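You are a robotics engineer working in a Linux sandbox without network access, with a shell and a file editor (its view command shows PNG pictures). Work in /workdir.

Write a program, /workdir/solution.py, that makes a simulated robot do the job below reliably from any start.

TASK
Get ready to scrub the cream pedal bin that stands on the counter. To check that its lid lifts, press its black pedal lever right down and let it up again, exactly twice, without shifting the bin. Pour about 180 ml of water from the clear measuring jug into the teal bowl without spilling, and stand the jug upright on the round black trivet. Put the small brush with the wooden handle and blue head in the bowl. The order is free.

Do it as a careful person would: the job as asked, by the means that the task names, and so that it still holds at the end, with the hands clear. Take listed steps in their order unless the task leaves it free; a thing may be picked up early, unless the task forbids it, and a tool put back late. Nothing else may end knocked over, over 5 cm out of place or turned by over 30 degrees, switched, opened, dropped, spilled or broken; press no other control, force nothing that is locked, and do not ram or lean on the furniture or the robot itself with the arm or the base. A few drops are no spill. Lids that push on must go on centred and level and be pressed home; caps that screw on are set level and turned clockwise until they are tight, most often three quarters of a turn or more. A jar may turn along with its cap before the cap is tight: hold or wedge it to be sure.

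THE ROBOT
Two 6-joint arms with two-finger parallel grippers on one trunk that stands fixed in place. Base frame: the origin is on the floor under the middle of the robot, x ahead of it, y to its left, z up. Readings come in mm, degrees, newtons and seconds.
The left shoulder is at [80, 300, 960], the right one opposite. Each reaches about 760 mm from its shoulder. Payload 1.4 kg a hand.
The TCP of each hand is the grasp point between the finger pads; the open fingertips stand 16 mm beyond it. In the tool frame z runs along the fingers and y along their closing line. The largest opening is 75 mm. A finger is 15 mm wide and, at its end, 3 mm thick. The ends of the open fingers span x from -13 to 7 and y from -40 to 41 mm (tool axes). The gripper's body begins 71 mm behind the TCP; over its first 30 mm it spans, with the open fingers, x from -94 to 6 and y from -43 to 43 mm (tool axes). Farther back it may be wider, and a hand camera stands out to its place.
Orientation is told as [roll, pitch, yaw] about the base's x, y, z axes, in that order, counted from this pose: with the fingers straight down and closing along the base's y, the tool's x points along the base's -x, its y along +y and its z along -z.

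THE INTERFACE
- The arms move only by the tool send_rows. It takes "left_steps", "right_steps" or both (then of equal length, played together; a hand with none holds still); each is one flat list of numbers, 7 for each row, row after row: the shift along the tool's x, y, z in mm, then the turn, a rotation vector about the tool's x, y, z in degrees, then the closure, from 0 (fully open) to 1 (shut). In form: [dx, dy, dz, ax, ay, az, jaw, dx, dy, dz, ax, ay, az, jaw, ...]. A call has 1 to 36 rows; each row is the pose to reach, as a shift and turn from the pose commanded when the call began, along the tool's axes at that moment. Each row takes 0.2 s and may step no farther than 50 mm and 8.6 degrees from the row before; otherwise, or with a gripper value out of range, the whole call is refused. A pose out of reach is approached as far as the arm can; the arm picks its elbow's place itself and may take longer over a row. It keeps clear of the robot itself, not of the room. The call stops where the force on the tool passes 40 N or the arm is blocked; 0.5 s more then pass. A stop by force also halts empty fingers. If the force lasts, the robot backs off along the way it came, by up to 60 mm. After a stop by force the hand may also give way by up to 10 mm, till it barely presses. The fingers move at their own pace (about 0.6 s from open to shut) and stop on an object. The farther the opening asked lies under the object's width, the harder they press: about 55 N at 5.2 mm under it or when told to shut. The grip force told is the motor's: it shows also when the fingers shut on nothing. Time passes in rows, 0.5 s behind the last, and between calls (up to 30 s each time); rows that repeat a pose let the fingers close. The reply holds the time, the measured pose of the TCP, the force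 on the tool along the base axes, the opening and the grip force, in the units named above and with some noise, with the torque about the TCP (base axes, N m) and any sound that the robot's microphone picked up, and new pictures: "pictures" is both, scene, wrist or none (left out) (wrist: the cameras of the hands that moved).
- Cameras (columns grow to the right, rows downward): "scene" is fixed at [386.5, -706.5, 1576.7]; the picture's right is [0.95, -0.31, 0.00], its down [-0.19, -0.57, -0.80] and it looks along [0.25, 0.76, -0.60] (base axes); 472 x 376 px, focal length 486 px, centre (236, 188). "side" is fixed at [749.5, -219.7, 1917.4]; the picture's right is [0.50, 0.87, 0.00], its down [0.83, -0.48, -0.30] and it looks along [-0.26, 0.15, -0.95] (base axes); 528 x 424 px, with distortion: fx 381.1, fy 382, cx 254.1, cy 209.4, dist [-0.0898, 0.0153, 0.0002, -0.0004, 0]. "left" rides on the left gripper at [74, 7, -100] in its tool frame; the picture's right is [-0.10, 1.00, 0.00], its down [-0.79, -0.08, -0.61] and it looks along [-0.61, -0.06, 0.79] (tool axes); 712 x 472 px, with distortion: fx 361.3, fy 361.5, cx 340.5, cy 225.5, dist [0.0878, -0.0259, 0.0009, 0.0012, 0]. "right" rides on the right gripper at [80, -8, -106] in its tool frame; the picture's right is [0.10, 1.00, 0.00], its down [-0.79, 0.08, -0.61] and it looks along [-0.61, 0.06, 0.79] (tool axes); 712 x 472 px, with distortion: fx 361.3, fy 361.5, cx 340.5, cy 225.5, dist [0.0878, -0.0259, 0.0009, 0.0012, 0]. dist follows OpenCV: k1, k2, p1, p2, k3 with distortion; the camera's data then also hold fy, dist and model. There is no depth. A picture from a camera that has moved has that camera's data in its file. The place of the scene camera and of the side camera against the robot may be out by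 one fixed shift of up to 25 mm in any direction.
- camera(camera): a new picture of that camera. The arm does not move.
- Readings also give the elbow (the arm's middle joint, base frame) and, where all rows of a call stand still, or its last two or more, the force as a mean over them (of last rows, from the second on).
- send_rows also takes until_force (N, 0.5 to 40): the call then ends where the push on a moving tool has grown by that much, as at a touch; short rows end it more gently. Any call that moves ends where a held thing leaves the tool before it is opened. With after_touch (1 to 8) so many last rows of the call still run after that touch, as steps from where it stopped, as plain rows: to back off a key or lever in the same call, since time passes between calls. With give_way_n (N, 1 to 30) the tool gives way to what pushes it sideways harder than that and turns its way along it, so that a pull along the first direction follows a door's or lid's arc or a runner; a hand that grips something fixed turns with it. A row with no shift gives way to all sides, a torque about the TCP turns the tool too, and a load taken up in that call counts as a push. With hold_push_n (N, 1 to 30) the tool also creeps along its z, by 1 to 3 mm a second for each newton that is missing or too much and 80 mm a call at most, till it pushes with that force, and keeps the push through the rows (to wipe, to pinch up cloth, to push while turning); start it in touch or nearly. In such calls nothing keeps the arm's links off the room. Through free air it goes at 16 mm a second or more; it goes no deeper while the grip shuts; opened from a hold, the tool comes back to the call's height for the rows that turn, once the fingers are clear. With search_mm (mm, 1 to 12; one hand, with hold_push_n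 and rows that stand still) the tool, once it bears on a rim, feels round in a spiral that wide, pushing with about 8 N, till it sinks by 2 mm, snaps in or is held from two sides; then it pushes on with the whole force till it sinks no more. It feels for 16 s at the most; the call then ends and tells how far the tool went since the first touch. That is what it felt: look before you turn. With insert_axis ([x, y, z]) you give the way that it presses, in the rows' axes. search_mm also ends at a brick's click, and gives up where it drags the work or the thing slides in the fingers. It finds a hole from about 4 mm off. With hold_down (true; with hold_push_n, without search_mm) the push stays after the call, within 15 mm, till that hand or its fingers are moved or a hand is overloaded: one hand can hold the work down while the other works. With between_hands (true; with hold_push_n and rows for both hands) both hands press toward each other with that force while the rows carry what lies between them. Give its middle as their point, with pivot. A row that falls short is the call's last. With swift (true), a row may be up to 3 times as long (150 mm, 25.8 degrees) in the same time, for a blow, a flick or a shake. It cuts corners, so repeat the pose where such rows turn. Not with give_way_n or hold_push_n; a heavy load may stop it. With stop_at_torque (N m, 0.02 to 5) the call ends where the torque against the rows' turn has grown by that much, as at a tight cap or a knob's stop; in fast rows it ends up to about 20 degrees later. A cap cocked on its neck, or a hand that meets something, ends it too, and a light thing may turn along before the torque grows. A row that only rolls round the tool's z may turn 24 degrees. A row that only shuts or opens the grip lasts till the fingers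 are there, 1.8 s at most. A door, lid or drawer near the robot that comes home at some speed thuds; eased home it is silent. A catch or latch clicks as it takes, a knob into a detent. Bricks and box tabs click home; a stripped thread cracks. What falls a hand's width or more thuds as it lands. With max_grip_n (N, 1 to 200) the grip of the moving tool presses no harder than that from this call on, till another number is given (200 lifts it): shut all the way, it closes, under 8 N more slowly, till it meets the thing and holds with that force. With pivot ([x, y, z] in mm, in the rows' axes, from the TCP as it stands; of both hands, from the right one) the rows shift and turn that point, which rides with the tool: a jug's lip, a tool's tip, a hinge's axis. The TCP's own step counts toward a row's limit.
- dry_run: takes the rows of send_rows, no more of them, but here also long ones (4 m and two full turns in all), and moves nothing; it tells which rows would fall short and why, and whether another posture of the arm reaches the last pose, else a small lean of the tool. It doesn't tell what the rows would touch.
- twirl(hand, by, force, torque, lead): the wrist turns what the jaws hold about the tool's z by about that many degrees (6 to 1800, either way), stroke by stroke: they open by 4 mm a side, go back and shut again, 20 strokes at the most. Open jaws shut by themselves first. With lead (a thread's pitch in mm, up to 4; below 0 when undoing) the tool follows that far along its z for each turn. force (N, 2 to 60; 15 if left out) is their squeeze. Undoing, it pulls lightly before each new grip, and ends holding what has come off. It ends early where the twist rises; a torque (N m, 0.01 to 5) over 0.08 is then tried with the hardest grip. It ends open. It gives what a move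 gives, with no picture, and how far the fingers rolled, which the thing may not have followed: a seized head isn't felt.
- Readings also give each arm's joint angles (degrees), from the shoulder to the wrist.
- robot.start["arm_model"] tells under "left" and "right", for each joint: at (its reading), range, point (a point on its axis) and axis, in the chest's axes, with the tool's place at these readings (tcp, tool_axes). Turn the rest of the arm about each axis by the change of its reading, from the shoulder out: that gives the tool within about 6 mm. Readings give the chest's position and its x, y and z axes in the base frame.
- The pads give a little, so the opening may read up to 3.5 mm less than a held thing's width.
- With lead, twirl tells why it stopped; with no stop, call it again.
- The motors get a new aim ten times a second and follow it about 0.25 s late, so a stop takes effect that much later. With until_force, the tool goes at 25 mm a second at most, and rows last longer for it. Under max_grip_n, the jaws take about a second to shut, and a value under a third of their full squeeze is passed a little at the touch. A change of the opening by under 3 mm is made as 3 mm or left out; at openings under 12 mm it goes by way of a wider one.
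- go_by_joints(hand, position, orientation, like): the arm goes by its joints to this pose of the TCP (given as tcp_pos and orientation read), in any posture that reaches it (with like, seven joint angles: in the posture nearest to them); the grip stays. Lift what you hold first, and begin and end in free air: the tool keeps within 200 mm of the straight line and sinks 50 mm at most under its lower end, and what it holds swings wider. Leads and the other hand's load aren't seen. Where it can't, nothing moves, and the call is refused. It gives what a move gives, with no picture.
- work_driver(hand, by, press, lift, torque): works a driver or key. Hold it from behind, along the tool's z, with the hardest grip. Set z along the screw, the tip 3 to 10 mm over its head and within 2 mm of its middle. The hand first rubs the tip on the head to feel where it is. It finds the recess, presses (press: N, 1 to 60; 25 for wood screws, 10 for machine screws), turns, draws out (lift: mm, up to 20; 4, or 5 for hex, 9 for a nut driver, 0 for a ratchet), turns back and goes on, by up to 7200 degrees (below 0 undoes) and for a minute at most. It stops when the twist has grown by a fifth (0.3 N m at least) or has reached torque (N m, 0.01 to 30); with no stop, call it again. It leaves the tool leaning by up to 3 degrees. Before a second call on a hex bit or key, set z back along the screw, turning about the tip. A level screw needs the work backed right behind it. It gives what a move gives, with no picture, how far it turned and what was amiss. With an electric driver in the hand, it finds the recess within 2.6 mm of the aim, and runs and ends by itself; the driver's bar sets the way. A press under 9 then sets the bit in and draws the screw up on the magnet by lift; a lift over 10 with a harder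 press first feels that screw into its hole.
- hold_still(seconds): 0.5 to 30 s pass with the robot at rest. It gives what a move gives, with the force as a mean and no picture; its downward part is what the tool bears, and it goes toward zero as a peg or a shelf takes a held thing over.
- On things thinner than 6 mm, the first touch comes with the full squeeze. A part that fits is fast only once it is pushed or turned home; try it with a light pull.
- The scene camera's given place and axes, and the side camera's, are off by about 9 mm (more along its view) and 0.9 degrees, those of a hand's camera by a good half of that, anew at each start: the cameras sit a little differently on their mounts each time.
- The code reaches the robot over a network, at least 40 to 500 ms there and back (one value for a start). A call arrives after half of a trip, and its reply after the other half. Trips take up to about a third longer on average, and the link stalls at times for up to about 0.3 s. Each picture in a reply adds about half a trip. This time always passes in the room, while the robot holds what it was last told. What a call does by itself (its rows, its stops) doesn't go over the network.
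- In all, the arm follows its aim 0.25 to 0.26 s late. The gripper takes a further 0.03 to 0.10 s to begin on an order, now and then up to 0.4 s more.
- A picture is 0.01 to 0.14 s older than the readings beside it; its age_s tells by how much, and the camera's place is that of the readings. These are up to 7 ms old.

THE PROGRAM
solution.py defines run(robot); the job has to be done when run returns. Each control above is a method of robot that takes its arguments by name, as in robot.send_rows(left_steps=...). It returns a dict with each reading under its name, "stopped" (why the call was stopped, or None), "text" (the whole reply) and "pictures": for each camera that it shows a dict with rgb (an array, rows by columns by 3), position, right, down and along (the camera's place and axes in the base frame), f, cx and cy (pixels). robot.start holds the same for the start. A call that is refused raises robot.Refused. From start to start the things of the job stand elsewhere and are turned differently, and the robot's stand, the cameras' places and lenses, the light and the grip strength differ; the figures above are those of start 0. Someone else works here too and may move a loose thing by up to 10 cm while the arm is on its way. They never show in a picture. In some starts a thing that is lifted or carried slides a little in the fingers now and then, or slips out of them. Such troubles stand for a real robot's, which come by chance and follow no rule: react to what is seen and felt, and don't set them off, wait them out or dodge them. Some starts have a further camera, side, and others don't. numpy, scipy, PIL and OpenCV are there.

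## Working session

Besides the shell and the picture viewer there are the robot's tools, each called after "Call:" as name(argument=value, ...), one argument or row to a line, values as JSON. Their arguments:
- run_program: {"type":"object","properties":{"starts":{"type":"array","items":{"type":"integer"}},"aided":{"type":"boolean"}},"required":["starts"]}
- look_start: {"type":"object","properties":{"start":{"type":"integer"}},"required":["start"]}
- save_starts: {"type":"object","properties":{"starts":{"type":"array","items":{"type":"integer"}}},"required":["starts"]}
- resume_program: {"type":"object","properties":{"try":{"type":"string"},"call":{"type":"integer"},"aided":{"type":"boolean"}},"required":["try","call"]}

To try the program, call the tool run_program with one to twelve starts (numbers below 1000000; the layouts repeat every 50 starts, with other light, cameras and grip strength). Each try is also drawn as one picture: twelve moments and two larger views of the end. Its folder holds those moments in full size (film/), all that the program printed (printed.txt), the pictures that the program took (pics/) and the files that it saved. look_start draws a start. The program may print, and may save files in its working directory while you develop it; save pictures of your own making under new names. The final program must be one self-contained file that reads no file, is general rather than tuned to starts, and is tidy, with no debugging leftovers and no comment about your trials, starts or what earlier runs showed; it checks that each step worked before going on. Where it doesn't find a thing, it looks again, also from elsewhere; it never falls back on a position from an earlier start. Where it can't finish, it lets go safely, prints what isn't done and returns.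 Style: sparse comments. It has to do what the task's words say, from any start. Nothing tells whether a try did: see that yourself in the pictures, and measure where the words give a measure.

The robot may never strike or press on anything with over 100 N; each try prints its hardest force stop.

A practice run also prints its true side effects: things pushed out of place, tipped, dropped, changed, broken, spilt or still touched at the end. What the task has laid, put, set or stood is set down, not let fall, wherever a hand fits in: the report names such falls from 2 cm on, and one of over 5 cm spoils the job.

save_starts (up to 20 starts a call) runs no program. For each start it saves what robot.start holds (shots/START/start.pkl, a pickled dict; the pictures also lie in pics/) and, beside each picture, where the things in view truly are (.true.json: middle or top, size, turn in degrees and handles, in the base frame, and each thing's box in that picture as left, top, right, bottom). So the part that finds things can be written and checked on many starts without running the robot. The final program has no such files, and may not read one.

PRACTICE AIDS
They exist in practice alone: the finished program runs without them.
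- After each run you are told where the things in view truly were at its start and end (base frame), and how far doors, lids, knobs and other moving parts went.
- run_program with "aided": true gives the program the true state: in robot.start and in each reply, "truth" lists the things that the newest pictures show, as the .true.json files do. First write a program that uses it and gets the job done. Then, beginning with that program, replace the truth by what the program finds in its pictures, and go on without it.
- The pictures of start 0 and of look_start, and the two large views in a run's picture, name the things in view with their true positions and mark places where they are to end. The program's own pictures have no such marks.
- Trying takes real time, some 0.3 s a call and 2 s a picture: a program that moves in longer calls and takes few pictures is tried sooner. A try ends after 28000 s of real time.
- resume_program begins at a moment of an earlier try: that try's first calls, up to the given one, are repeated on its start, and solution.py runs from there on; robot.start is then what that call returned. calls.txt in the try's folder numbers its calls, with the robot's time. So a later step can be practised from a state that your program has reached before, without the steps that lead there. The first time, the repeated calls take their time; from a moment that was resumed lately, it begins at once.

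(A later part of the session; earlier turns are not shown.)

```bash
cd /workdir; wc -l dev/parts/*; cat dev/parts/0_head.py dev/parts/1_view.py dev/parts/2_shapes.py
```

```text
  200 dev/parts/0_head.py
  207 dev/parts/1_view.py
  304 dev/parts/2_shapes.py
  207 dev/parts/3_arm.py
  217 dev/parts/4_scene.py
  363 dev/parts/5_job.py
 1498 total
"""Try the bin's pedal twice, pour 180 ml into the bowl, stand the jug on the trivet
and lay the brush in the bowl.

Lengths are in mm and angles in degrees; poses are 4x4 matrices in the base frame.
"""
from contextlib import suppress
from functools import cached_property

import cv2
import numpy as np
from numpy.linalg import inv, norm
from scipy.spatial.distance import cdist
from scipy.spatial.transform import Rotation

COUNTER = 915.0
POUR_ML = 180.0
X, Y, Z = np.eye(3)


class Trouble(Exception):
    """A step has not worked."""


# ---------------------------------------------------------------- geometry

def sin(degrees):
    return np.sin(np.radians(degrees))


def cos(degrees):
    return np.cos(np.radians(degrees))


def heading(v):
    return np.degrees(np.arctan2(v[..., 1], v[..., 0]))


def wrap(degrees):
    return (degrees + 180) % 360 - 180


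def unit(v):
    return v / (norm(v, axis=-1, keepdims=True) + 1e-9)


def vec(*parts):
    return np.stack(np.broadcast_arrays(*parts), -1).astype(float)


def grid(*axes):
    return vec(*np.meshgrid(*axes, indexing="ij")).reshape(-1, len(axes))


def pose(shift=(0, 0, 0), turn=(0, 0, 0)):
    """Poses from shifts and rotation vectors."""
    shift, turn = np.broadcast_arrays(np.asarray(shift, float), np.radians(turn))
    T = np.zeros(shift.shape[:-1] + (4, 4))
    T[..., :3, :3] = Rotation.from_rotvec(turn.reshape(-1, 3).copy()).as_matrix().reshape(shift.shape + (3,))
    T[..., :3, 3] = shift
    T[..., 3, 3] = 1
    return T


def turn_of(T):
    return Rotation.from_matrix(T[..., :3, :3]).as_rotvec(degrees=True)


def tilt_of(T):
    return np.degrees(np.arccos(np.clip(T[..., 2, 2], -1, 1)))


def turned(axis, degrees):
    return pose(turn=np.multiply.outer(degrees, axis))


def standing(x, y, yaw=0.0, z=COUNTER):
    return pose(vec(x, y, z), vec(0, 0, yaw))


def carry(T, points):
    """Points given in the frames T, in the frame that T is given in."""
    points = np.asarray(points, float)
    if points.ndim == 1:
        return T[..., :3, :3] @ points + T[..., :3, 3]
    return points @ np.swapaxes(T[..., :3, :3], -1, -2) + T[..., None, :3, 3]


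def tool(place, yaw, lean, roll=0.0):
    """A hand whose fingers lean from straight down toward the heading yaw."""
    return pose(place, vec(0, 0, yaw)) @ turned(Y, 180.0 - lean) @ turned(Z, roll)


def between(A, B, mm, degrees):
    """Even steps from A, which is left out, to B."""
    shift, turn = B[:3, 3] - A[:3, 3], turn_of(inv(A) @ B)
    count = int(max(1, np.ceil(norm(shift) / mm), np.ceil(norm(turn) / degrees)))
    share = np.arange(1, count + 1)[:, None] / count
    return pose(share * shift) @ A @ pose(turn=share * turn)


def through(poses, mm, degrees):
    return np.concatenate([between(A, B, mm, degrees) for A, B in zip(poses, poses[1:])])


def robust_fit(residuals, x, sigma, scales):
    """Least squares that shuts out ever smaller outliers, with a prior around zero."""
    for scale in scales:
        r = residuals(x)
        J = np.array([residuals(x + 1e-3 * step) - r for step in np.eye(len(x))]).T / 1e-3
        JW = J.T / (1 + (r / scale) ** 2) ** 2 / scale
        x = x - np.linalg.solve(JW @ J + np.diag(sigma ** -2.0), JW @ r + x / sigma ** 2)
    return x


def climb(score, x, spread, rounds=14, count=120):
    """The best parameters near x and their score; score takes many sets at once."""
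    random = np.random.default_rng(0)
    best = mean = np.array(x, float)
    cover = np.diag(np.square(spread, dtype=float))
    for _ in range(rounds):
        trials = np.vstack([best, mean, random.multivariate_normal(mean, cover, count)])
        scores = score(trials)
        elite = trials[np.argsort(-scores)[:count // 8]]
        cover = 0.3 * cover + 0.7 * (elite - mean).T @ (elite - mean) / len(elite)
        best, mean = elite[0], elite.mean(0)
    return best, scores.max()


def peaks(score, trials, count, apart):
    """The best of the trials, no two of them nearer than apart in all parameters."""
    scores = np.concatenate([score(part) for part in np.array_split(trials, len(trials) // 500 + 1)])
    found = []
    while len(found) < count and np.isfinite(scores).any():
        found.append(trials[scores.argmax()])
        scores[(abs(trials - found[-1]) < apart).all(1)] = -np.inf
    return found


# -------------------------------------------------------------- kinematics

BASES = {"left": vec(60, 300, 960), "right": vec(60, -300, 960)}
SHOULDER, UPPER_ARM, FOREARM, WRIST = 20.0, 264.0, 252.2, 74.0
TCP = vec(43.8, 0, 166.4)
CHAIN = ((0 * Z, Z), (SHOULDER * X, Y), (UPPER_ARM * Z, Y), (FOREARM * Z, Y), (WRIST * Z, -X), (0 * Z, Z))
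LOWEST = vec(-100, -70, 18, -74, -88, -118)
HIGHEST = vec(100, 118, 158, 101, 88, 118)
STIFFNESS = vec(80, 80, 80, 10, 10, 10) * 1000 * np.pi / 180  # N mm per degree
FRICTION = vec(0.15, 0.45, 0.35, 0.25, 0.1, 0.2)  # degrees by which a joint trails its command


def links(base, q):
    """The frames of the six joints and of the tool."""
    T, frames = pose(base), []
    for (shift, axis), angle in zip(CHAIN, np.moveaxis(q, -1, 0)):
        T = T @ pose(shift, np.multiply.outer(angle, axis))
        frames.append(T)
    return frames + [T @ pose(TCP)]


def forward(base, q):
    return links(base, q)[-1]


def inverse(base, T):
    """Joint angles for tool poses; beyond reach the elbow's angle is zero."""
    x, z = T[..., :3, 0], T[..., :3, 2]
    wrist = carry(T, -TCP) - base
    swing = heading(wrist)
    out, across = vec(cos(swing), sin(swing), 0), vec(-sin(swing), cos(swing), 0)
    pitch = heading(vec(z[..., 2], (z * out).sum(-1))) % 360
    side = np.degrees(np.arcsin(np.clip((z * across).sum(-1), -1, 1)))
    hinge = cos(pitch)[..., None] * out - sin(pitch)[..., None] * Z
    roll = heading(vec((hinge * x).sum(-1), (np.cross(hinge, x) * z).sum(-1)))
    span = vec(wrist[..., 2] - WRIST * cos(pitch), (wrist * out).sum(-1) - WRIST * sin(pitch) - SHOULDER)
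    bend = ((span ** 2).sum(-1) - UPPER_ARM ** 2 - FOREARM ** 2) / (2 * UPPER_ARM * FOREARM)
    elbow = np.degrees(np.arccos(np.clip(bend, -1, 1)))
    shoulder = heading(span) - heading(vec(UPPER_ARM + FOREARM * cos(elbow), FOREARM * sin(elbow)))
    return vec(swing, shoulder, elbow, pitch - shoulder - elbow, side, roll)


def joint_room(q):
    return np.minimum(q - LOWEST, HIGHEST - q).min(-1)


def give(base, q, load):
    """How far the soft joints yield; load tells a force and where it acts from the tool's pose."""
    *joints, T = links(base, q)
    force, at = load(T)
    levers = [np.cross(J[..., :3, :3] @ axis, at - J[..., :3, 3]) for J, (_, axis) in zip(joints, CHAIN)]
    return vec(*((lever * force).sum(-1) for lever in levers)) / STIFFNESS


def droop(q):
    """What the hand's own weight adds to the joints' angles, unseen by the motors."""
    return vec(0, 1.7, -1.4, 0.9, 0.3, 0) * give(0 * Z, q, lambda T: (-Z, carry(T, (-44, 0, -110))))


def read_pose(reply, hand):
    turn = Rotation.from_euler("xyz", reply[hand + "_orientation"], degrees=True).as_rotvec(degrees=True)
    return pose(reply[hand + "_tcp_pos"], turn) @ turned(Y, 180.0)

# ---------------------------------------------------------------- pictures

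# The open right hand as its own camera sees it, in the tool frame; the left is its mirror image.
HAND_OUTLINE = (
    [(-24.3, -58.3, -68.1), (3.8, -61.8, -68.1), (5.9, -60.4, -62.5), (5.7, -60.4, -51), (7, -58.6, -47.4),
     (6.6, -44.2, -12), (6.3, -39.6, 15.7), (4.7, -37.4, 16.6), (-5.5, -37.4, 16.7), (-19.1, -37.5, 1.9),
     (-41.1, -37.8, -33.4)],
    [(7.4, -24.5, -63.2), (7.6, -5.7, -63.3), (5.8, -3.2, -63.2), (3.2, -2, -63.2), (1.3, -2.3, -69.4)],
    [(0.6, -1.5, -69.7), (0.5, 18.8, -69.7)],
    [(-51.1, 37.6, -45.7), (-19.1, 37.5, 1.3), (-5.5, 37.4, 16.7), (4.7, 37.5, 16.6), (6.2, 39.5, 15.7),
     (6.7, 44.1, -12), (7.8, 60.2, -54), (8.1, 60, -62), (-36, 59.9, -62.1)])
FINGER = np.array([(6, 0, 17), (-6, 0, 17), (7, 2, 16), (8, 23, -50), (8, 24, -70), (8, 0, -70), (-19, 0, 2),
                   (-67, 0, -70), (-67, 23, -70)], float)
PALM = grid((-90, 8), (-62, 62), (-125, -63))


def sample(image, pixels):
    flat = np.clip(pixels, -9, 9999).reshape(-1, pixels.shape[-2], 2).astype(np.float32)
    return cv2.remap(image, flat, None, cv2.INTER_LINEAR).reshape(pixels.shape[:-1] + image.shape[2:])


def line(corners, step=4.0):
    """Points along a line through the corners, each with a second point that gives its direction."""
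    corners = np.asarray(corners, float)
    run = np.r_[0, np.cumsum(norm(np.diff(corners, axis=0), axis=1))]
    count = max(1, round(run[-1] / step))
    at = (np.arange(count) + 0.5) * run[-1] / count + vec(0, 0.1)[:, None]
    return vec(*(np.interp(at, run, part) for part in corners.T))


def lines(*parts):
    return np.concatenate(parts, -2)


def placed(T, outline):
    return np.stack([carry(T, points) for points in outline])


class View:
    """A picture with its camera's pose T."""

    def __init__(self, picture):
        self.rgb = np.ascontiguousarray(picture["rgb"], np.uint8)
        self.focal = vec(picture["f"], picture.get("fy", picture["f"]))
        self.centre = vec(picture["cx"], picture["cy"])
        self.dist = np.array(picture.get("dist", np.zeros(5)), float)
        axes = Rotation.from_matrix(vec(picture["right"], picture["down"], picture["along"]))
        self.T = pose(picture["position"], axes.as_rotvec(degrees=True))
        self.free = np.ones(self.rgb.shape[:2], np.float32)
        self.blurred = {}

    @property
    def eye(self):
        return self.T[:3, 3]

    def project(self, points, T=None):
        p = carry(inv(self.T if T is None else T), points)
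        depth = np.maximum(p[..., 2], 1.0)
        x, y = p[..., 0] / depth, p[..., 1] / depth
        k1, k2, p1, p2, k3 = self.dist
        r = np.minimum(x * x + y * y, 2.0)
        gain = 1 + r * (k1 + r * (k2 + r * k3)) + np.clip(2 * (p1 * y + p2 * x), -0.1, 0.1)
        return vec(x * gain + p2 * r, y * gain + p1 * r) * self.focal + self.centre

    def rays(self, pixels):
        flat = ((pixels - self.centre) / self.focal).reshape(-1, 1, 2)
        flat = cv2.undistortPointsIter(flat, np.eye(3), self.dist, None, None, (3, 20, 1e-7))[:, 0]
        return vec(flat[:, 0], flat[:, 1], 1)

    def hide(self, points, T=None):
        """Leave out what lies behind the hull of these points."""
        hull = cv2.convexHull(np.clip(self.project(points, T), -4000, 4000).round().astype(np.int32))
        cv2.fillConvexPoly(self.free, hull, 0)
        cv2.polylines(self.free, [hull], True, 0, 7)

    @cached_property
    def features(self):
        grey = cv2.cvtColor(self.rgb, cv2.COLOR_RGB2GRAY)
        grey = (255 * (grey / max(grey.max(), 1)) ** 0.7).astype(np.uint8)
        sift = cv2.SIFT_create(2000, contrastThreshold=0.012)
        keys, marks = sift.detectAndCompute(grey, self.free.astype(np.uint8))
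        if len(keys) < 2:
            return np.ones((2, 3)), np.zeros((2, 128), np.float32)
        return self.rays(np.array([key.pt for key in keys])), np.sqrt(marks / marks.sum(1, keepdims=True))

    @cached_property
    def edges(self):
        """Edge directions as doubled angles, so that speckle cancels; faint edges count like strong ones."""
        image = cv2.GaussianBlur(np.sqrt(self.rgb + np.float32(10)), (0, 0), 0.7)
        across, down = cv2.Scharr(image, -1, 1, 0), cv2.Scharr(image, -1, 0, 1)
        power = (across ** 2 + down ** 2).sum(2)
        scale = power + cv2.GaussianBlur(power, (0, 0), 3) + 3 * np.percentile(power, 20) + 0.1
        return np.dstack([(down ** 2 - across ** 2).sum(2) / scale, -2 * (across * down).sum(2) / scale])

    @cached_property
    def redness(self):
        """How far each pixel stands out in red from those around it."""
        light = np.log(cv2.GaussianBlur(self.rgb + np.float32(10), (0, 0), 0.5))
        red = light[..., 0] - light[..., 1]
        red -= cv2.GaussianBlur(red, (0, 0), 5)
        return red / np.sqrt(red ** 2 + cv2.GaussianBlur(red ** 2, (0, 0), 4) + 0.02 ** 2)

    @cached_property
    def tints(self):
        light = np.log(cv2.GaussianBlur(self.rgb, (0, 0), 1.2) + np.float32(6))
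        tints = light[..., ::2] - light[..., 1:2]
        return np.dstack([tints - np.median(tints, (0, 1)), light[..., 1] - np.percentile(light[..., 1], 90)])

    def softened(self, name, blur):
        if (name, blur) not in self.blurred:
            self.blurred[name, blur] = cv2.GaussianBlur(np.float32(getattr(self, name).T * self.free.T).T, (0, 0), blur)
        return self.blurred[name, blur]

    # Each test tells for each point how well it fits, up to 1, and whether it is in the picture.

    def resembles(self, points, tint):
        """A tint is the logarithm of red over green, blue over green and brightness."""
        pixels = self.project(points)
        off, shown = (sample(self.tints, pixels) - tint) / vec(0.22, 0.2, 0.8), sample(self.free, pixels)
        return np.exp(-0.5 * (off ** 2).sum(-1)) * shown, shown

    def printed(self, points, blur):
        pixels = self.project(points)
        return sample(self.softened("redness", blur), pixels), sample(self.free, pixels)

    def follows(self, outline, blur):
        pixels, ahead = self.project(outline)
        (x, y), edge = np.moveaxis(unit(ahead - pixels), -1, 0), sample(self.softened("edges", blur), pixels)
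        return edge[..., 0] * (x * x - y * y) + edge[..., 1] * 2 * x * y, sample(self.free, pixels)


def matches(a, b, most=120):
    """The rays of two views toward the same spots."""
    (rays_a, marks_a), (rays_b, marks_b) = a.features, b.features
    likeness = marks_a @ marks_b.T
    index, partner = np.arange(len(likeness)), likeness.argmax(1)
    first, mutual = likeness[index, partner], likeness.max(0)[partner]
    likeness[index, partner] = 0
    good = (first == mutual) & (1 - first < 0.65 * (1 - likeness.max(1)))
    pairs = np.stack([rays_a[good], rays_b[partner[good]]], 1)
    if len(pairs) < 20:
        return pairs[:0]
    _, fits = cv2.findEssentialMat(pairs[:, 0, :2].copy(), pairs[:, 1, :2].copy(), np.eye(3), cv2.RANSAC, 0.999, 0.003)
    if fits is None or fits.sum() < 15:
        return pairs[:0]
    return np.random.default_rng(0).permutation(pairs[fits[:, 0] > 0])[:most]


class Ties:
    """Spots seen in pairs of views."""

    def __init__(self, views, pairs):
        found = [matches(views[a], views[b]) for a, b in pairs]
        self.rays = np.concatenate(found)
        self.views = np.repeat(pairs, [len(rays) for rays in found], axis=0)
        self.on_counter = np.zeros(len(self.rays), bool)

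    def sights(self, cameras):
        T = cameras[self.views.T]
        return (*unit(np.einsum("knij,nkj->kni", T[..., :3, :3], self.rays)), *T[..., :3, 3])

    def errors(self, cameras):
        """In about pixels: how far the rays pass each other, and how far they meet off the counter."""
< truncated lines 373-403 >
...ine)
        out = reach * unit(ahead - here)[..., ::-1] * vec(1, -1)
        outer, inner = sample(image, here + out), sample(image, here - out)
        steps = np.where(np.minimum(outer, inner) < 2.7, 0.4, np.tanh(1.5 * (outer - inner)))
        return steps.mean(1) - 0.003 * (x[:, 3:] ** 2).sum(1)

    rough = cv2.GaussianBlur(mean, (0, 0), 4)
    trials = grid(np.arange(-15, 16, 3), np.arange(-15, 16, 3), np.arange(-32, 33, 4), 0, 0, 0)
    x = peaks(lambda x: contrast(x, rough, 7), trials, 1, 1)[0]
    for reach in (4, 1):
        image = cv2.GaussianBlur(mean, (0, 0), 0.7 * reach)
        x, score = climb(lambda x: contrast(x, image, reach), x, (0.4 * reach, 0.4 * reach, 0.6 * reach, 0.3, 0.3, 0.3), 20)
    return mount @ pose(x[:3], x[3:]) if score > 0.15 else mount

# ------------------------------------------------------------------ things

def ring(radius, height, count=48, start=0.0, span=360.0):
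    """A level circle or arc as an outline; the arguments may be arrays."""
    radius, height, start = (np.asarray(v)[..., None] for v in np.broadcast_arrays(radius, height, start))
    angles = start + span * (np.arange(count) + 0.5) / count
    return np.stack([vec(radius * cos(a), radius * sin(a), height) for a in (angles, angles + 0.1)])


def flanks(profile, eye):
    """The two sides of a round body, given by an outline of (radius, height), as seen from eye."""
    (r, z), (r2, z2) = np.moveaxis(profile, -1, 1)
    eye = eye[..., None, :]
    half = np.degrees(np.arccos(np.clip((r + (r2 - r) / (z2 - z) * (eye[..., 2] - z)) / norm(eye[..., :2], axis=-1), -1, 1)))
    return lines(*(np.stack([vec(r * cos(a), r * sin(a), z), vec(r2 * cos(a), r2 * sin(a), z2)])
                   for a in (heading(eye) + half, heading(eye) - half)))


def tube(core, radii, eye):
    """The two sides of a bar around the outline core, as seen from eye."""
    here, ahead = core
    out = radii * unit(radii * np.cross(ahead - here, here - eye[..., None, :]))
    return lines(np.stack([here + out, ahead + out]), np.stack([here - out, ahead - out]))


def lettering(text, left, right, middle, height):
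    """Points (across, up) on the strokes of a text that fills a box."""
    row, column = np.nonzero(cv2.putText(np.zeros((20, 80), np.uint8), text, (2, 15), cv2.FONT_HERSHEY_SIMPLEX, 0.45, 1))
    return vec(np.interp(column, (column.min(), column.max()), (left, right)),
               middle + height * np.interp(row, (row.min(), row.max()), (0.5, -0.5)))[::2]


def balls(points, radius):
    return np.concatenate([points, np.full(points.shape[:-1] + (1,), radius)], -1)


def carry_balls(T, local):
    centres = carry(T, local[:, :3])
    return vec(*np.moveaxis(centres, -1, 0), local[:, 3])


class Thing:
    """Something with the pose T, its origin on the counter when it stands there.

    It is found by the edges and tints of its round body, then turned to fit its details and prints.
    Its solids are upright cylinders (x, y, radius, height) that cover it. A good view
    shows its marks from about the distance and elevation that vantage gives.
    """
    turns = turned(Z, np.arange(0, 360, 4))
    doubt = vec(2, 2, 0.2, 0, 0, 1.5)
    weights = np.ones(4)
    enough = 0.24
    prints = []

    def __init__(self):
        self.T, self.views = None, []

    @property
    def place(self):
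        return self.T[:3, 3]

    def shift(self, A, B):
        return norm(carry(A, self.marks) - carry(B, self.marks), axis=1).max()

    def details(self, eye):
        return []

    def tints(self, eye, detailed):
        return []

    def seat(self, grasp):
        """How it settles in the fingers of a hand with the pose grasp."""
        return pose()

    def evidence(self, views, T, blur, detailed=True):
        """The weighted support in the views for each part, where the thing has the poses T."""
        support = seen = 0
        for view in views:
            eye = carry(inv(T), view.eye)
            parts = [(view.follows, placed(T, outline), blur) for outline in self.body(eye)]
            parts += [(view.resembles, carry(T, points), tint) for points, tint in self.tints(eye, detailed)]
            if detailed:
                parts += [(view.follows, placed(T, outline), blur) for outline in self.details(eye)]
                parts += [(view.printed, carry(T, points), blur) for points in self.prints]
            fits, shown = zip(*(test(*arguments) for test, *arguments in parts))
            support = support + vec(*(part.mean(-1) for part in fits))
            seen = seen + vec(*(part.mean(-1) for part in shown))
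        return self.weights[:len(parts)] * support / (seen + 0.1 * len(views))

    def refine(self, views, T, doubt=None, about=None):
        """The best pose near T and its score; doubt tells the likely shifts and turns in the frame about."""
        about, x = T if about is None else about, np.zeros(6)

        def moved(x):
            return about @ pose(x[..., :3], x[..., 3:]) @ inv(about) @ T

        for blur in (2.0, 0.7):
            spread = blur * (self.doubt if doubt is None else doubt) + 1e-6
            x, score = climb(lambda y: self.evidence(views, moved(y), blur).mean(-1)
                             - 0.0005 * (((y - x) / spread) ** 2).sum(1), x, spread, 9, 72)
        return moved(x), score

    def search(self, views, places, z=COUNTER):
        """The best pose over the places (x, y) and its score."""
        def body_fit(x):
            return self.evidence(views, standing(*x.T, 0, z), 3.0, False).mean(-1)

        fits = [] if self.T is None else [self.refine(views, self.T)]
        for place in peaks(body_fit, places, 3, 25):
            turned_round = standing(*climb(body_fit, place, (4, 4), 3, 40)[0], 0, z) @ self.turns
            T, score = self.refine(views, turned_round[self.evidence(views, turned_round, 2.0).mean(-1).argmax()])
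            fits.append((T, score - 0.01))
        return max(fits, key=lambda fit: fit[1])

    def in_hand(self, view, hand, holds):
        """The best pose near one of the holds, or slid between the fingers from the first, and its score."""
        def slid(x):
            return hand @ pose(x * (1 - Y), x * Y) @ holds[0]

        slides = peaks(lambda x: self.evidence([view], slid(x), 1.5).mean(1), self.slides, 8, 2.5)
        starts = [*hand @ holds, *map(slid, slides)]
        return max((self.refine([view], T, vec(0.5, 0.2, 0.5, 0.4, 0.5, 0.2), hand) for T in starts), key=lambda fit: fit[1])


class Vessel(Thing):
    """Its inside has RADII and holds ML up to HEIGHTS."""

    def water(self, views):
        """The ml that it holds by its waterline, or None."""
        heights = np.arange(self.HEIGHTS[0] + 8, self.HEIGHTS[-1] - 12, 0.1)
        waterlines = ring(np.interp(heights, self.HEIGHTS, self.RADII), heights, 90)
        support, seen = 0 * heights, 0.1
        for view in views:
            T, score = self.refine([view], self.T, self.doubt / 2)
            if score > 0.8 * self.enough:
                in_sight = self.in_sight(waterlines[0], carry(inv(T), view.eye))
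                fit, shown = (np.array(view.follows(placed(T, waterlines), 0.7)) * in_sight).mean(2)
                support, seen = support + fit, seen + shown
        support = support / seen
        note("water", self.name, np.interp(heights[support.argmax()], self.HEIGHTS, self.ML), heights[support.argmax()], support.max(), support[abs(heights - heights[support.argmax()]) > 4].max(), np.max(seen))
        return np.interp(heights[support.argmax()], self.HEIGHTS, self.ML) if support.max() > 0.24 else None

    def in_sight(self, points, eye):
        return True


class Bowl(Vessel):
    name = "bowl"
    turns = turned(Z, [0])
    doubt = vec(2, 2, 0.5, 0, 0, 0)
    solids = [(0, 0, 79, 67)]
    marks = np.r_[ring(77, 66, 8)[0], ring(45, 50, 6)[0]]
    vantage = (250, 36)
    OUTSIDE = line([(62.8, 28), (67.9, 36), (71.7, 44), (74.4, 52), (76.6, 59)])
    HEIGHTS = (8, 10, 14, 20, 28, 34, 44, 58, 66)
    RADII = (22, 31, 40, 49, 57.5, 62, 67.7, 72.7, 75.3)
    ML = (5, 15, 38, 80, 165, 238, 373, 590, 730)

    def body(self, eye):
        return [tube(ring(77.4, 65.5), 1.1, eye), flanks(self.OUTSIDE, eye)]

    def tints(self, eye, detailed):
        return [(ring(74, 52, 7, heading(eye) - 60, 120)[0], (-0.53, 0.18, -0.4)),
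                (ring(72, 56, 7, heading(eye) + 120, 120)[0], (-0.15, -0.13, 0))]

    def in_sight(self, points, eye):
        at_rim = points + (eye - points) * (66 - points[..., 2:]) / (eye[2] - points[..., 2:])
        return norm(at_rim[..., :2], axis=-1) < 71

    def gaps(self, cover):
        """How far balls lie from the overhanging wall."""
        x, y, z = np.moveaxis(cover[..., :3] - self.place, -1, 0)
        return np.hypot(x, y) - np.interp(z, (0, 12, 28, 44, 67), (35, 48, 63, 72, 79)) - cover[..., 3]


class Jug(Vessel):
    """Its x axis runs from the handle to the spout."""
    name = "jug"
    weights = vec(1, 1, 1, 1, 0.5, 2.5)
    widths = (5, 14)
    slides = grid(np.arange(-3, 20, 1.2), np.arange(-9, 10, 1.5), np.arange(-4, 13, 1.2))
    LIP = vec(72, 0, 145)
    solids = [(0, 0, 60, 145), (55, 0, 18, 145), (-72, 0, 13, 139), (-91, 0, 13, 139)]
    marks = np.r_[grid((-50, 0, 50), 0, (5, 40, 140)), grid(-96, 0, (35, 65, 95, 130))]
    skin = balls(np.vstack([marks, LIP] + [ring(48 + z / 12, z, 16, -11.25)[0] for z in np.linspace(0, 145, 7)]), 1)
    vantage = (280, 20)
    OUTSIDE = line([(48.5, 6), (59.4, 138)], 8)
    HANDLE = line([(-61, 0, 133), *((-76 - 20 * sin(a), 0, 113 + 20 * cos(a)) for a in range(0, 91, 15)), (-96, 0, 34)], 6)
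    HANDLE_END = line([(4.8 * cos(a) - 96, 0, 34.5 - 4.5 * sin(a)) for a in range(20, 161, 20)], 1.5)
    SCALE = np.vstack([grid(np.linspace(69.5, 86.2, 9), (36, 66.5, 94.5, 120.5)), grid(np.linspace(69.5, 78.5, 5), (51.7, 80.8, 107.7)),
                       lettering("250", 89.9, 102.3, 36, 5.5), lettering("500", 89.9, 102.3, 66.5, 5.5),
                       lettering("750", 89.9, 102.3, 94.5, 5.5), lettering("1000", 91, 103.7, 120.5, 3.9),
                       lettering("ml", 106.7, 111.7, 120.5, 3.9)])
    prints = [vec(*(48 + SCALE[:, 1] / 12) * (cos(SCALE[:, 0]), sin(SCALE[:, 0])), SCALE[:, 1])]
    HEIGHTS, ML = vec(2, 36, 66.5, 94.5, 120.5, 145), np.arange(6) * 250
    RADII = 46.5 + HEIGHTS / 12
    INSIDE = np.array([p for p in grid(*[np.arange(-55, 60, 10)] * 2, np.arange(7, 145, 10)) if norm(p[:2]) < 46.5 + p[2] / 12])

    def __init__(self):
        super().__init__()
        self.ml = None

    def body(self, eye):
        return [flanks(self.OUTSIDE, eye), ring(59.6, 144.8, 24, heading(eye)), ring(47.7, 3, 12, heading(eye) - 75, 150)]

    def details(self, eye):
        return [tube(self.HANDLE, vec(5, 10, 5), eye), self.HANDLE_END]

    def seat(self, grasp):
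        """The squeeze turns the handle a little toward the hand, and the weight dips the spout."""
        handle, side = grasp[:3, 3] * (1 - Y), np.sign(grasp[1, 3])
        return pose(handle, (0, 2.0, 1.2 + 2.4 * side)) @ pose(0.5 * X - 3 * side * Y - handle)

    def weight(self, T):
        """In newtons, with where it acts."""
        ml = np.minimum(self.ml, np.interp(tilt_of(T), TILTS, KEPT))[..., None]
        cells = carry(T, self.INSIDE)
        wet = 0.0098 * (cells[..., 2].argsort().argsort() < ml)[..., None]
        newtons = 1.5 + wet.sum(-2)
        return newtons, (1.5 * carry(T, (-6, 0, 65)) + (wet * cells).sum(-2)) / newtons


# The ml that stay in the jug at each tilt.
TILTS = (0, 40, 55, 63, 67, 70, 73, 76, 79, 82, 85, 90)
KEPT = (1200, 720, 410, 250, 184, 139, 101, 70, 43, 21, 5, 0)


class Trivet(Thing):
    name = "trivet"
    turns = turned(Z, np.arange(0, 180, 4))
    doubt = vec(2, 2, 0.2, 0, 0, 1.5)
    weights = vec(4, -2.5, 0.8, 2.5, -2.5)  # the ring is single, and the bars end at it
    TOP = COUNTER + 18
    solids = [(0, 0, 90, 18)]
    marks = np.r_[ring(84, 19, 10)[0], ring(35, 19, 4)[0]]
    vantage = (300, 36)
    BAR_ENDS = [lines(*(line([(side * max(r * r - y * y, 0) ** 0.5, y, 14.5) for r in radii], 11)
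                        for y in range(-60, 61, 20) for side in (1, -1))) for radii in ((58, 77), (84, 104))]

    def body(self, eye):
        return [tube(ring(84, 14.5, 24), 4.2, eye), lines(ring(68, 14.5, 24), ring(103, 14.5, 24))]

    def details(self, eye):
        return [tube(bars, 3.6, eye) for bars in self.BAR_ENDS]

    def tints(self, eye, detailed):
        return [(ring(84, 17, 12)[0], (0.12, -0.06, -1))]


class Brush(Thing):
    """Its origin lies in the head, and its x axis points away from the handle."""
    name = "brush"
    turns = np.concatenate([turned(Z, np.arange(0, 360, 3)) @ pose(shift * X) for shift in (-9, 0, 9, 18)])
    doubt = vec(2, 2, 0.2, 0, 0, 1.2)
    widths = (11, 23)
    slides = grid(np.arange(-8, 9, 4), np.arange(-24, 25, 1.5), np.arange(-8, 9, 4))
    TIP = vec(27, 0, 0)
    solids = [(x, 0, 22 if x > -40 else 14, 12) for x in range(-168, 20, 20)]
    marks = grid(np.linspace(-175, 20, 14), 0, 12)
    skin = balls(np.r_[grid(np.arange(-175, -30, 12), 0, 6), grid((-25, 0, 22), (-13, 13), 6)], 6)
    vantage = (250, 40)
    CORE = line([(x, side * y, 5.5) for side in (1, -1) for x, y in
                 [(-40, 6), (-75, 3.4), (-105, 2.8), (-140, 3.1), (-168, 4), (-171.7, 3), (-174.7, 1)][::side]], 5)
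    HOLE_AND_NECK = lines(ring(3.9, 10.1, 10) - 168.8 * X, line(vec(-30.5, (-10, -4, 4, 10), (9.7, 10.5, 10.5, 9.7)), 2))

    def body(self, eye):
        return []

    def details(self, eye):
        return [np.split(tube(self.CORE, 4.9, eye), 2, -2)[1], self.HOLE_AND_NECK]

    def tints(self, eye, detailed):
        blue, wood = (-0.05, 0.32, -0.9), (0.3, -0.36, -0.3)
        if not detailed:
            return [(ring(11, 9, 6)[0], blue)]
        return [(grid((-25, -10, 5, 20), (-12, 12), 9), blue), (grid(np.arange(-170, -30, 19), (-4, 4), 8), wood)]

    def weight(self, T):
        return 0.25, carry(T, (-70, 0, 5))


class Bin(Thing):
    """Its x axis points away from the pedal."""
    name = "bin"
    turns = turned(Z, np.arange(-80, 81, 2))
    enough = 0.26
    doubt = vec(2, 2, 0.2, 0, 0, 0.7)
    PEDAL = vec(-150, 0, 44)
    solids = [(0, 0, 130, 350)] + [(-150, y, 27, 44) for y in (-26, 0, 26)]
    marks = np.r_[grid((-170, -130), (-45, 0, 45), 44), ring(123, 30, 6, 110, 140)[0], grid(-40, (-118, 118), 90)]
    vantage = (330, 25)
    WALL = line([(122.3, 40), (122.3, 240)], 20)
    TREAD = line([(-160, 46.5, 42), (-139, 46.5, 42), (-131, 43, 42), (-127.5, 35, 42),
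                  (-127.5, -35, 42), (-131, -43, 42), (-139, -46.5, 42), (-160, -46.5, 42)], 5)

    def body(self, eye):
        return [flanks(self.WALL, eye), ring(122.3, 26, 16, heading(eye) - 65, 130)]

    def details(self, eye):
        return [self.TREAD]

    def tints(self, eye, detailed):
        return [(ring(122.3, 65, 8, heading(eye) - 60, 120)[0], (-0.05, -0.02, 0))]
```

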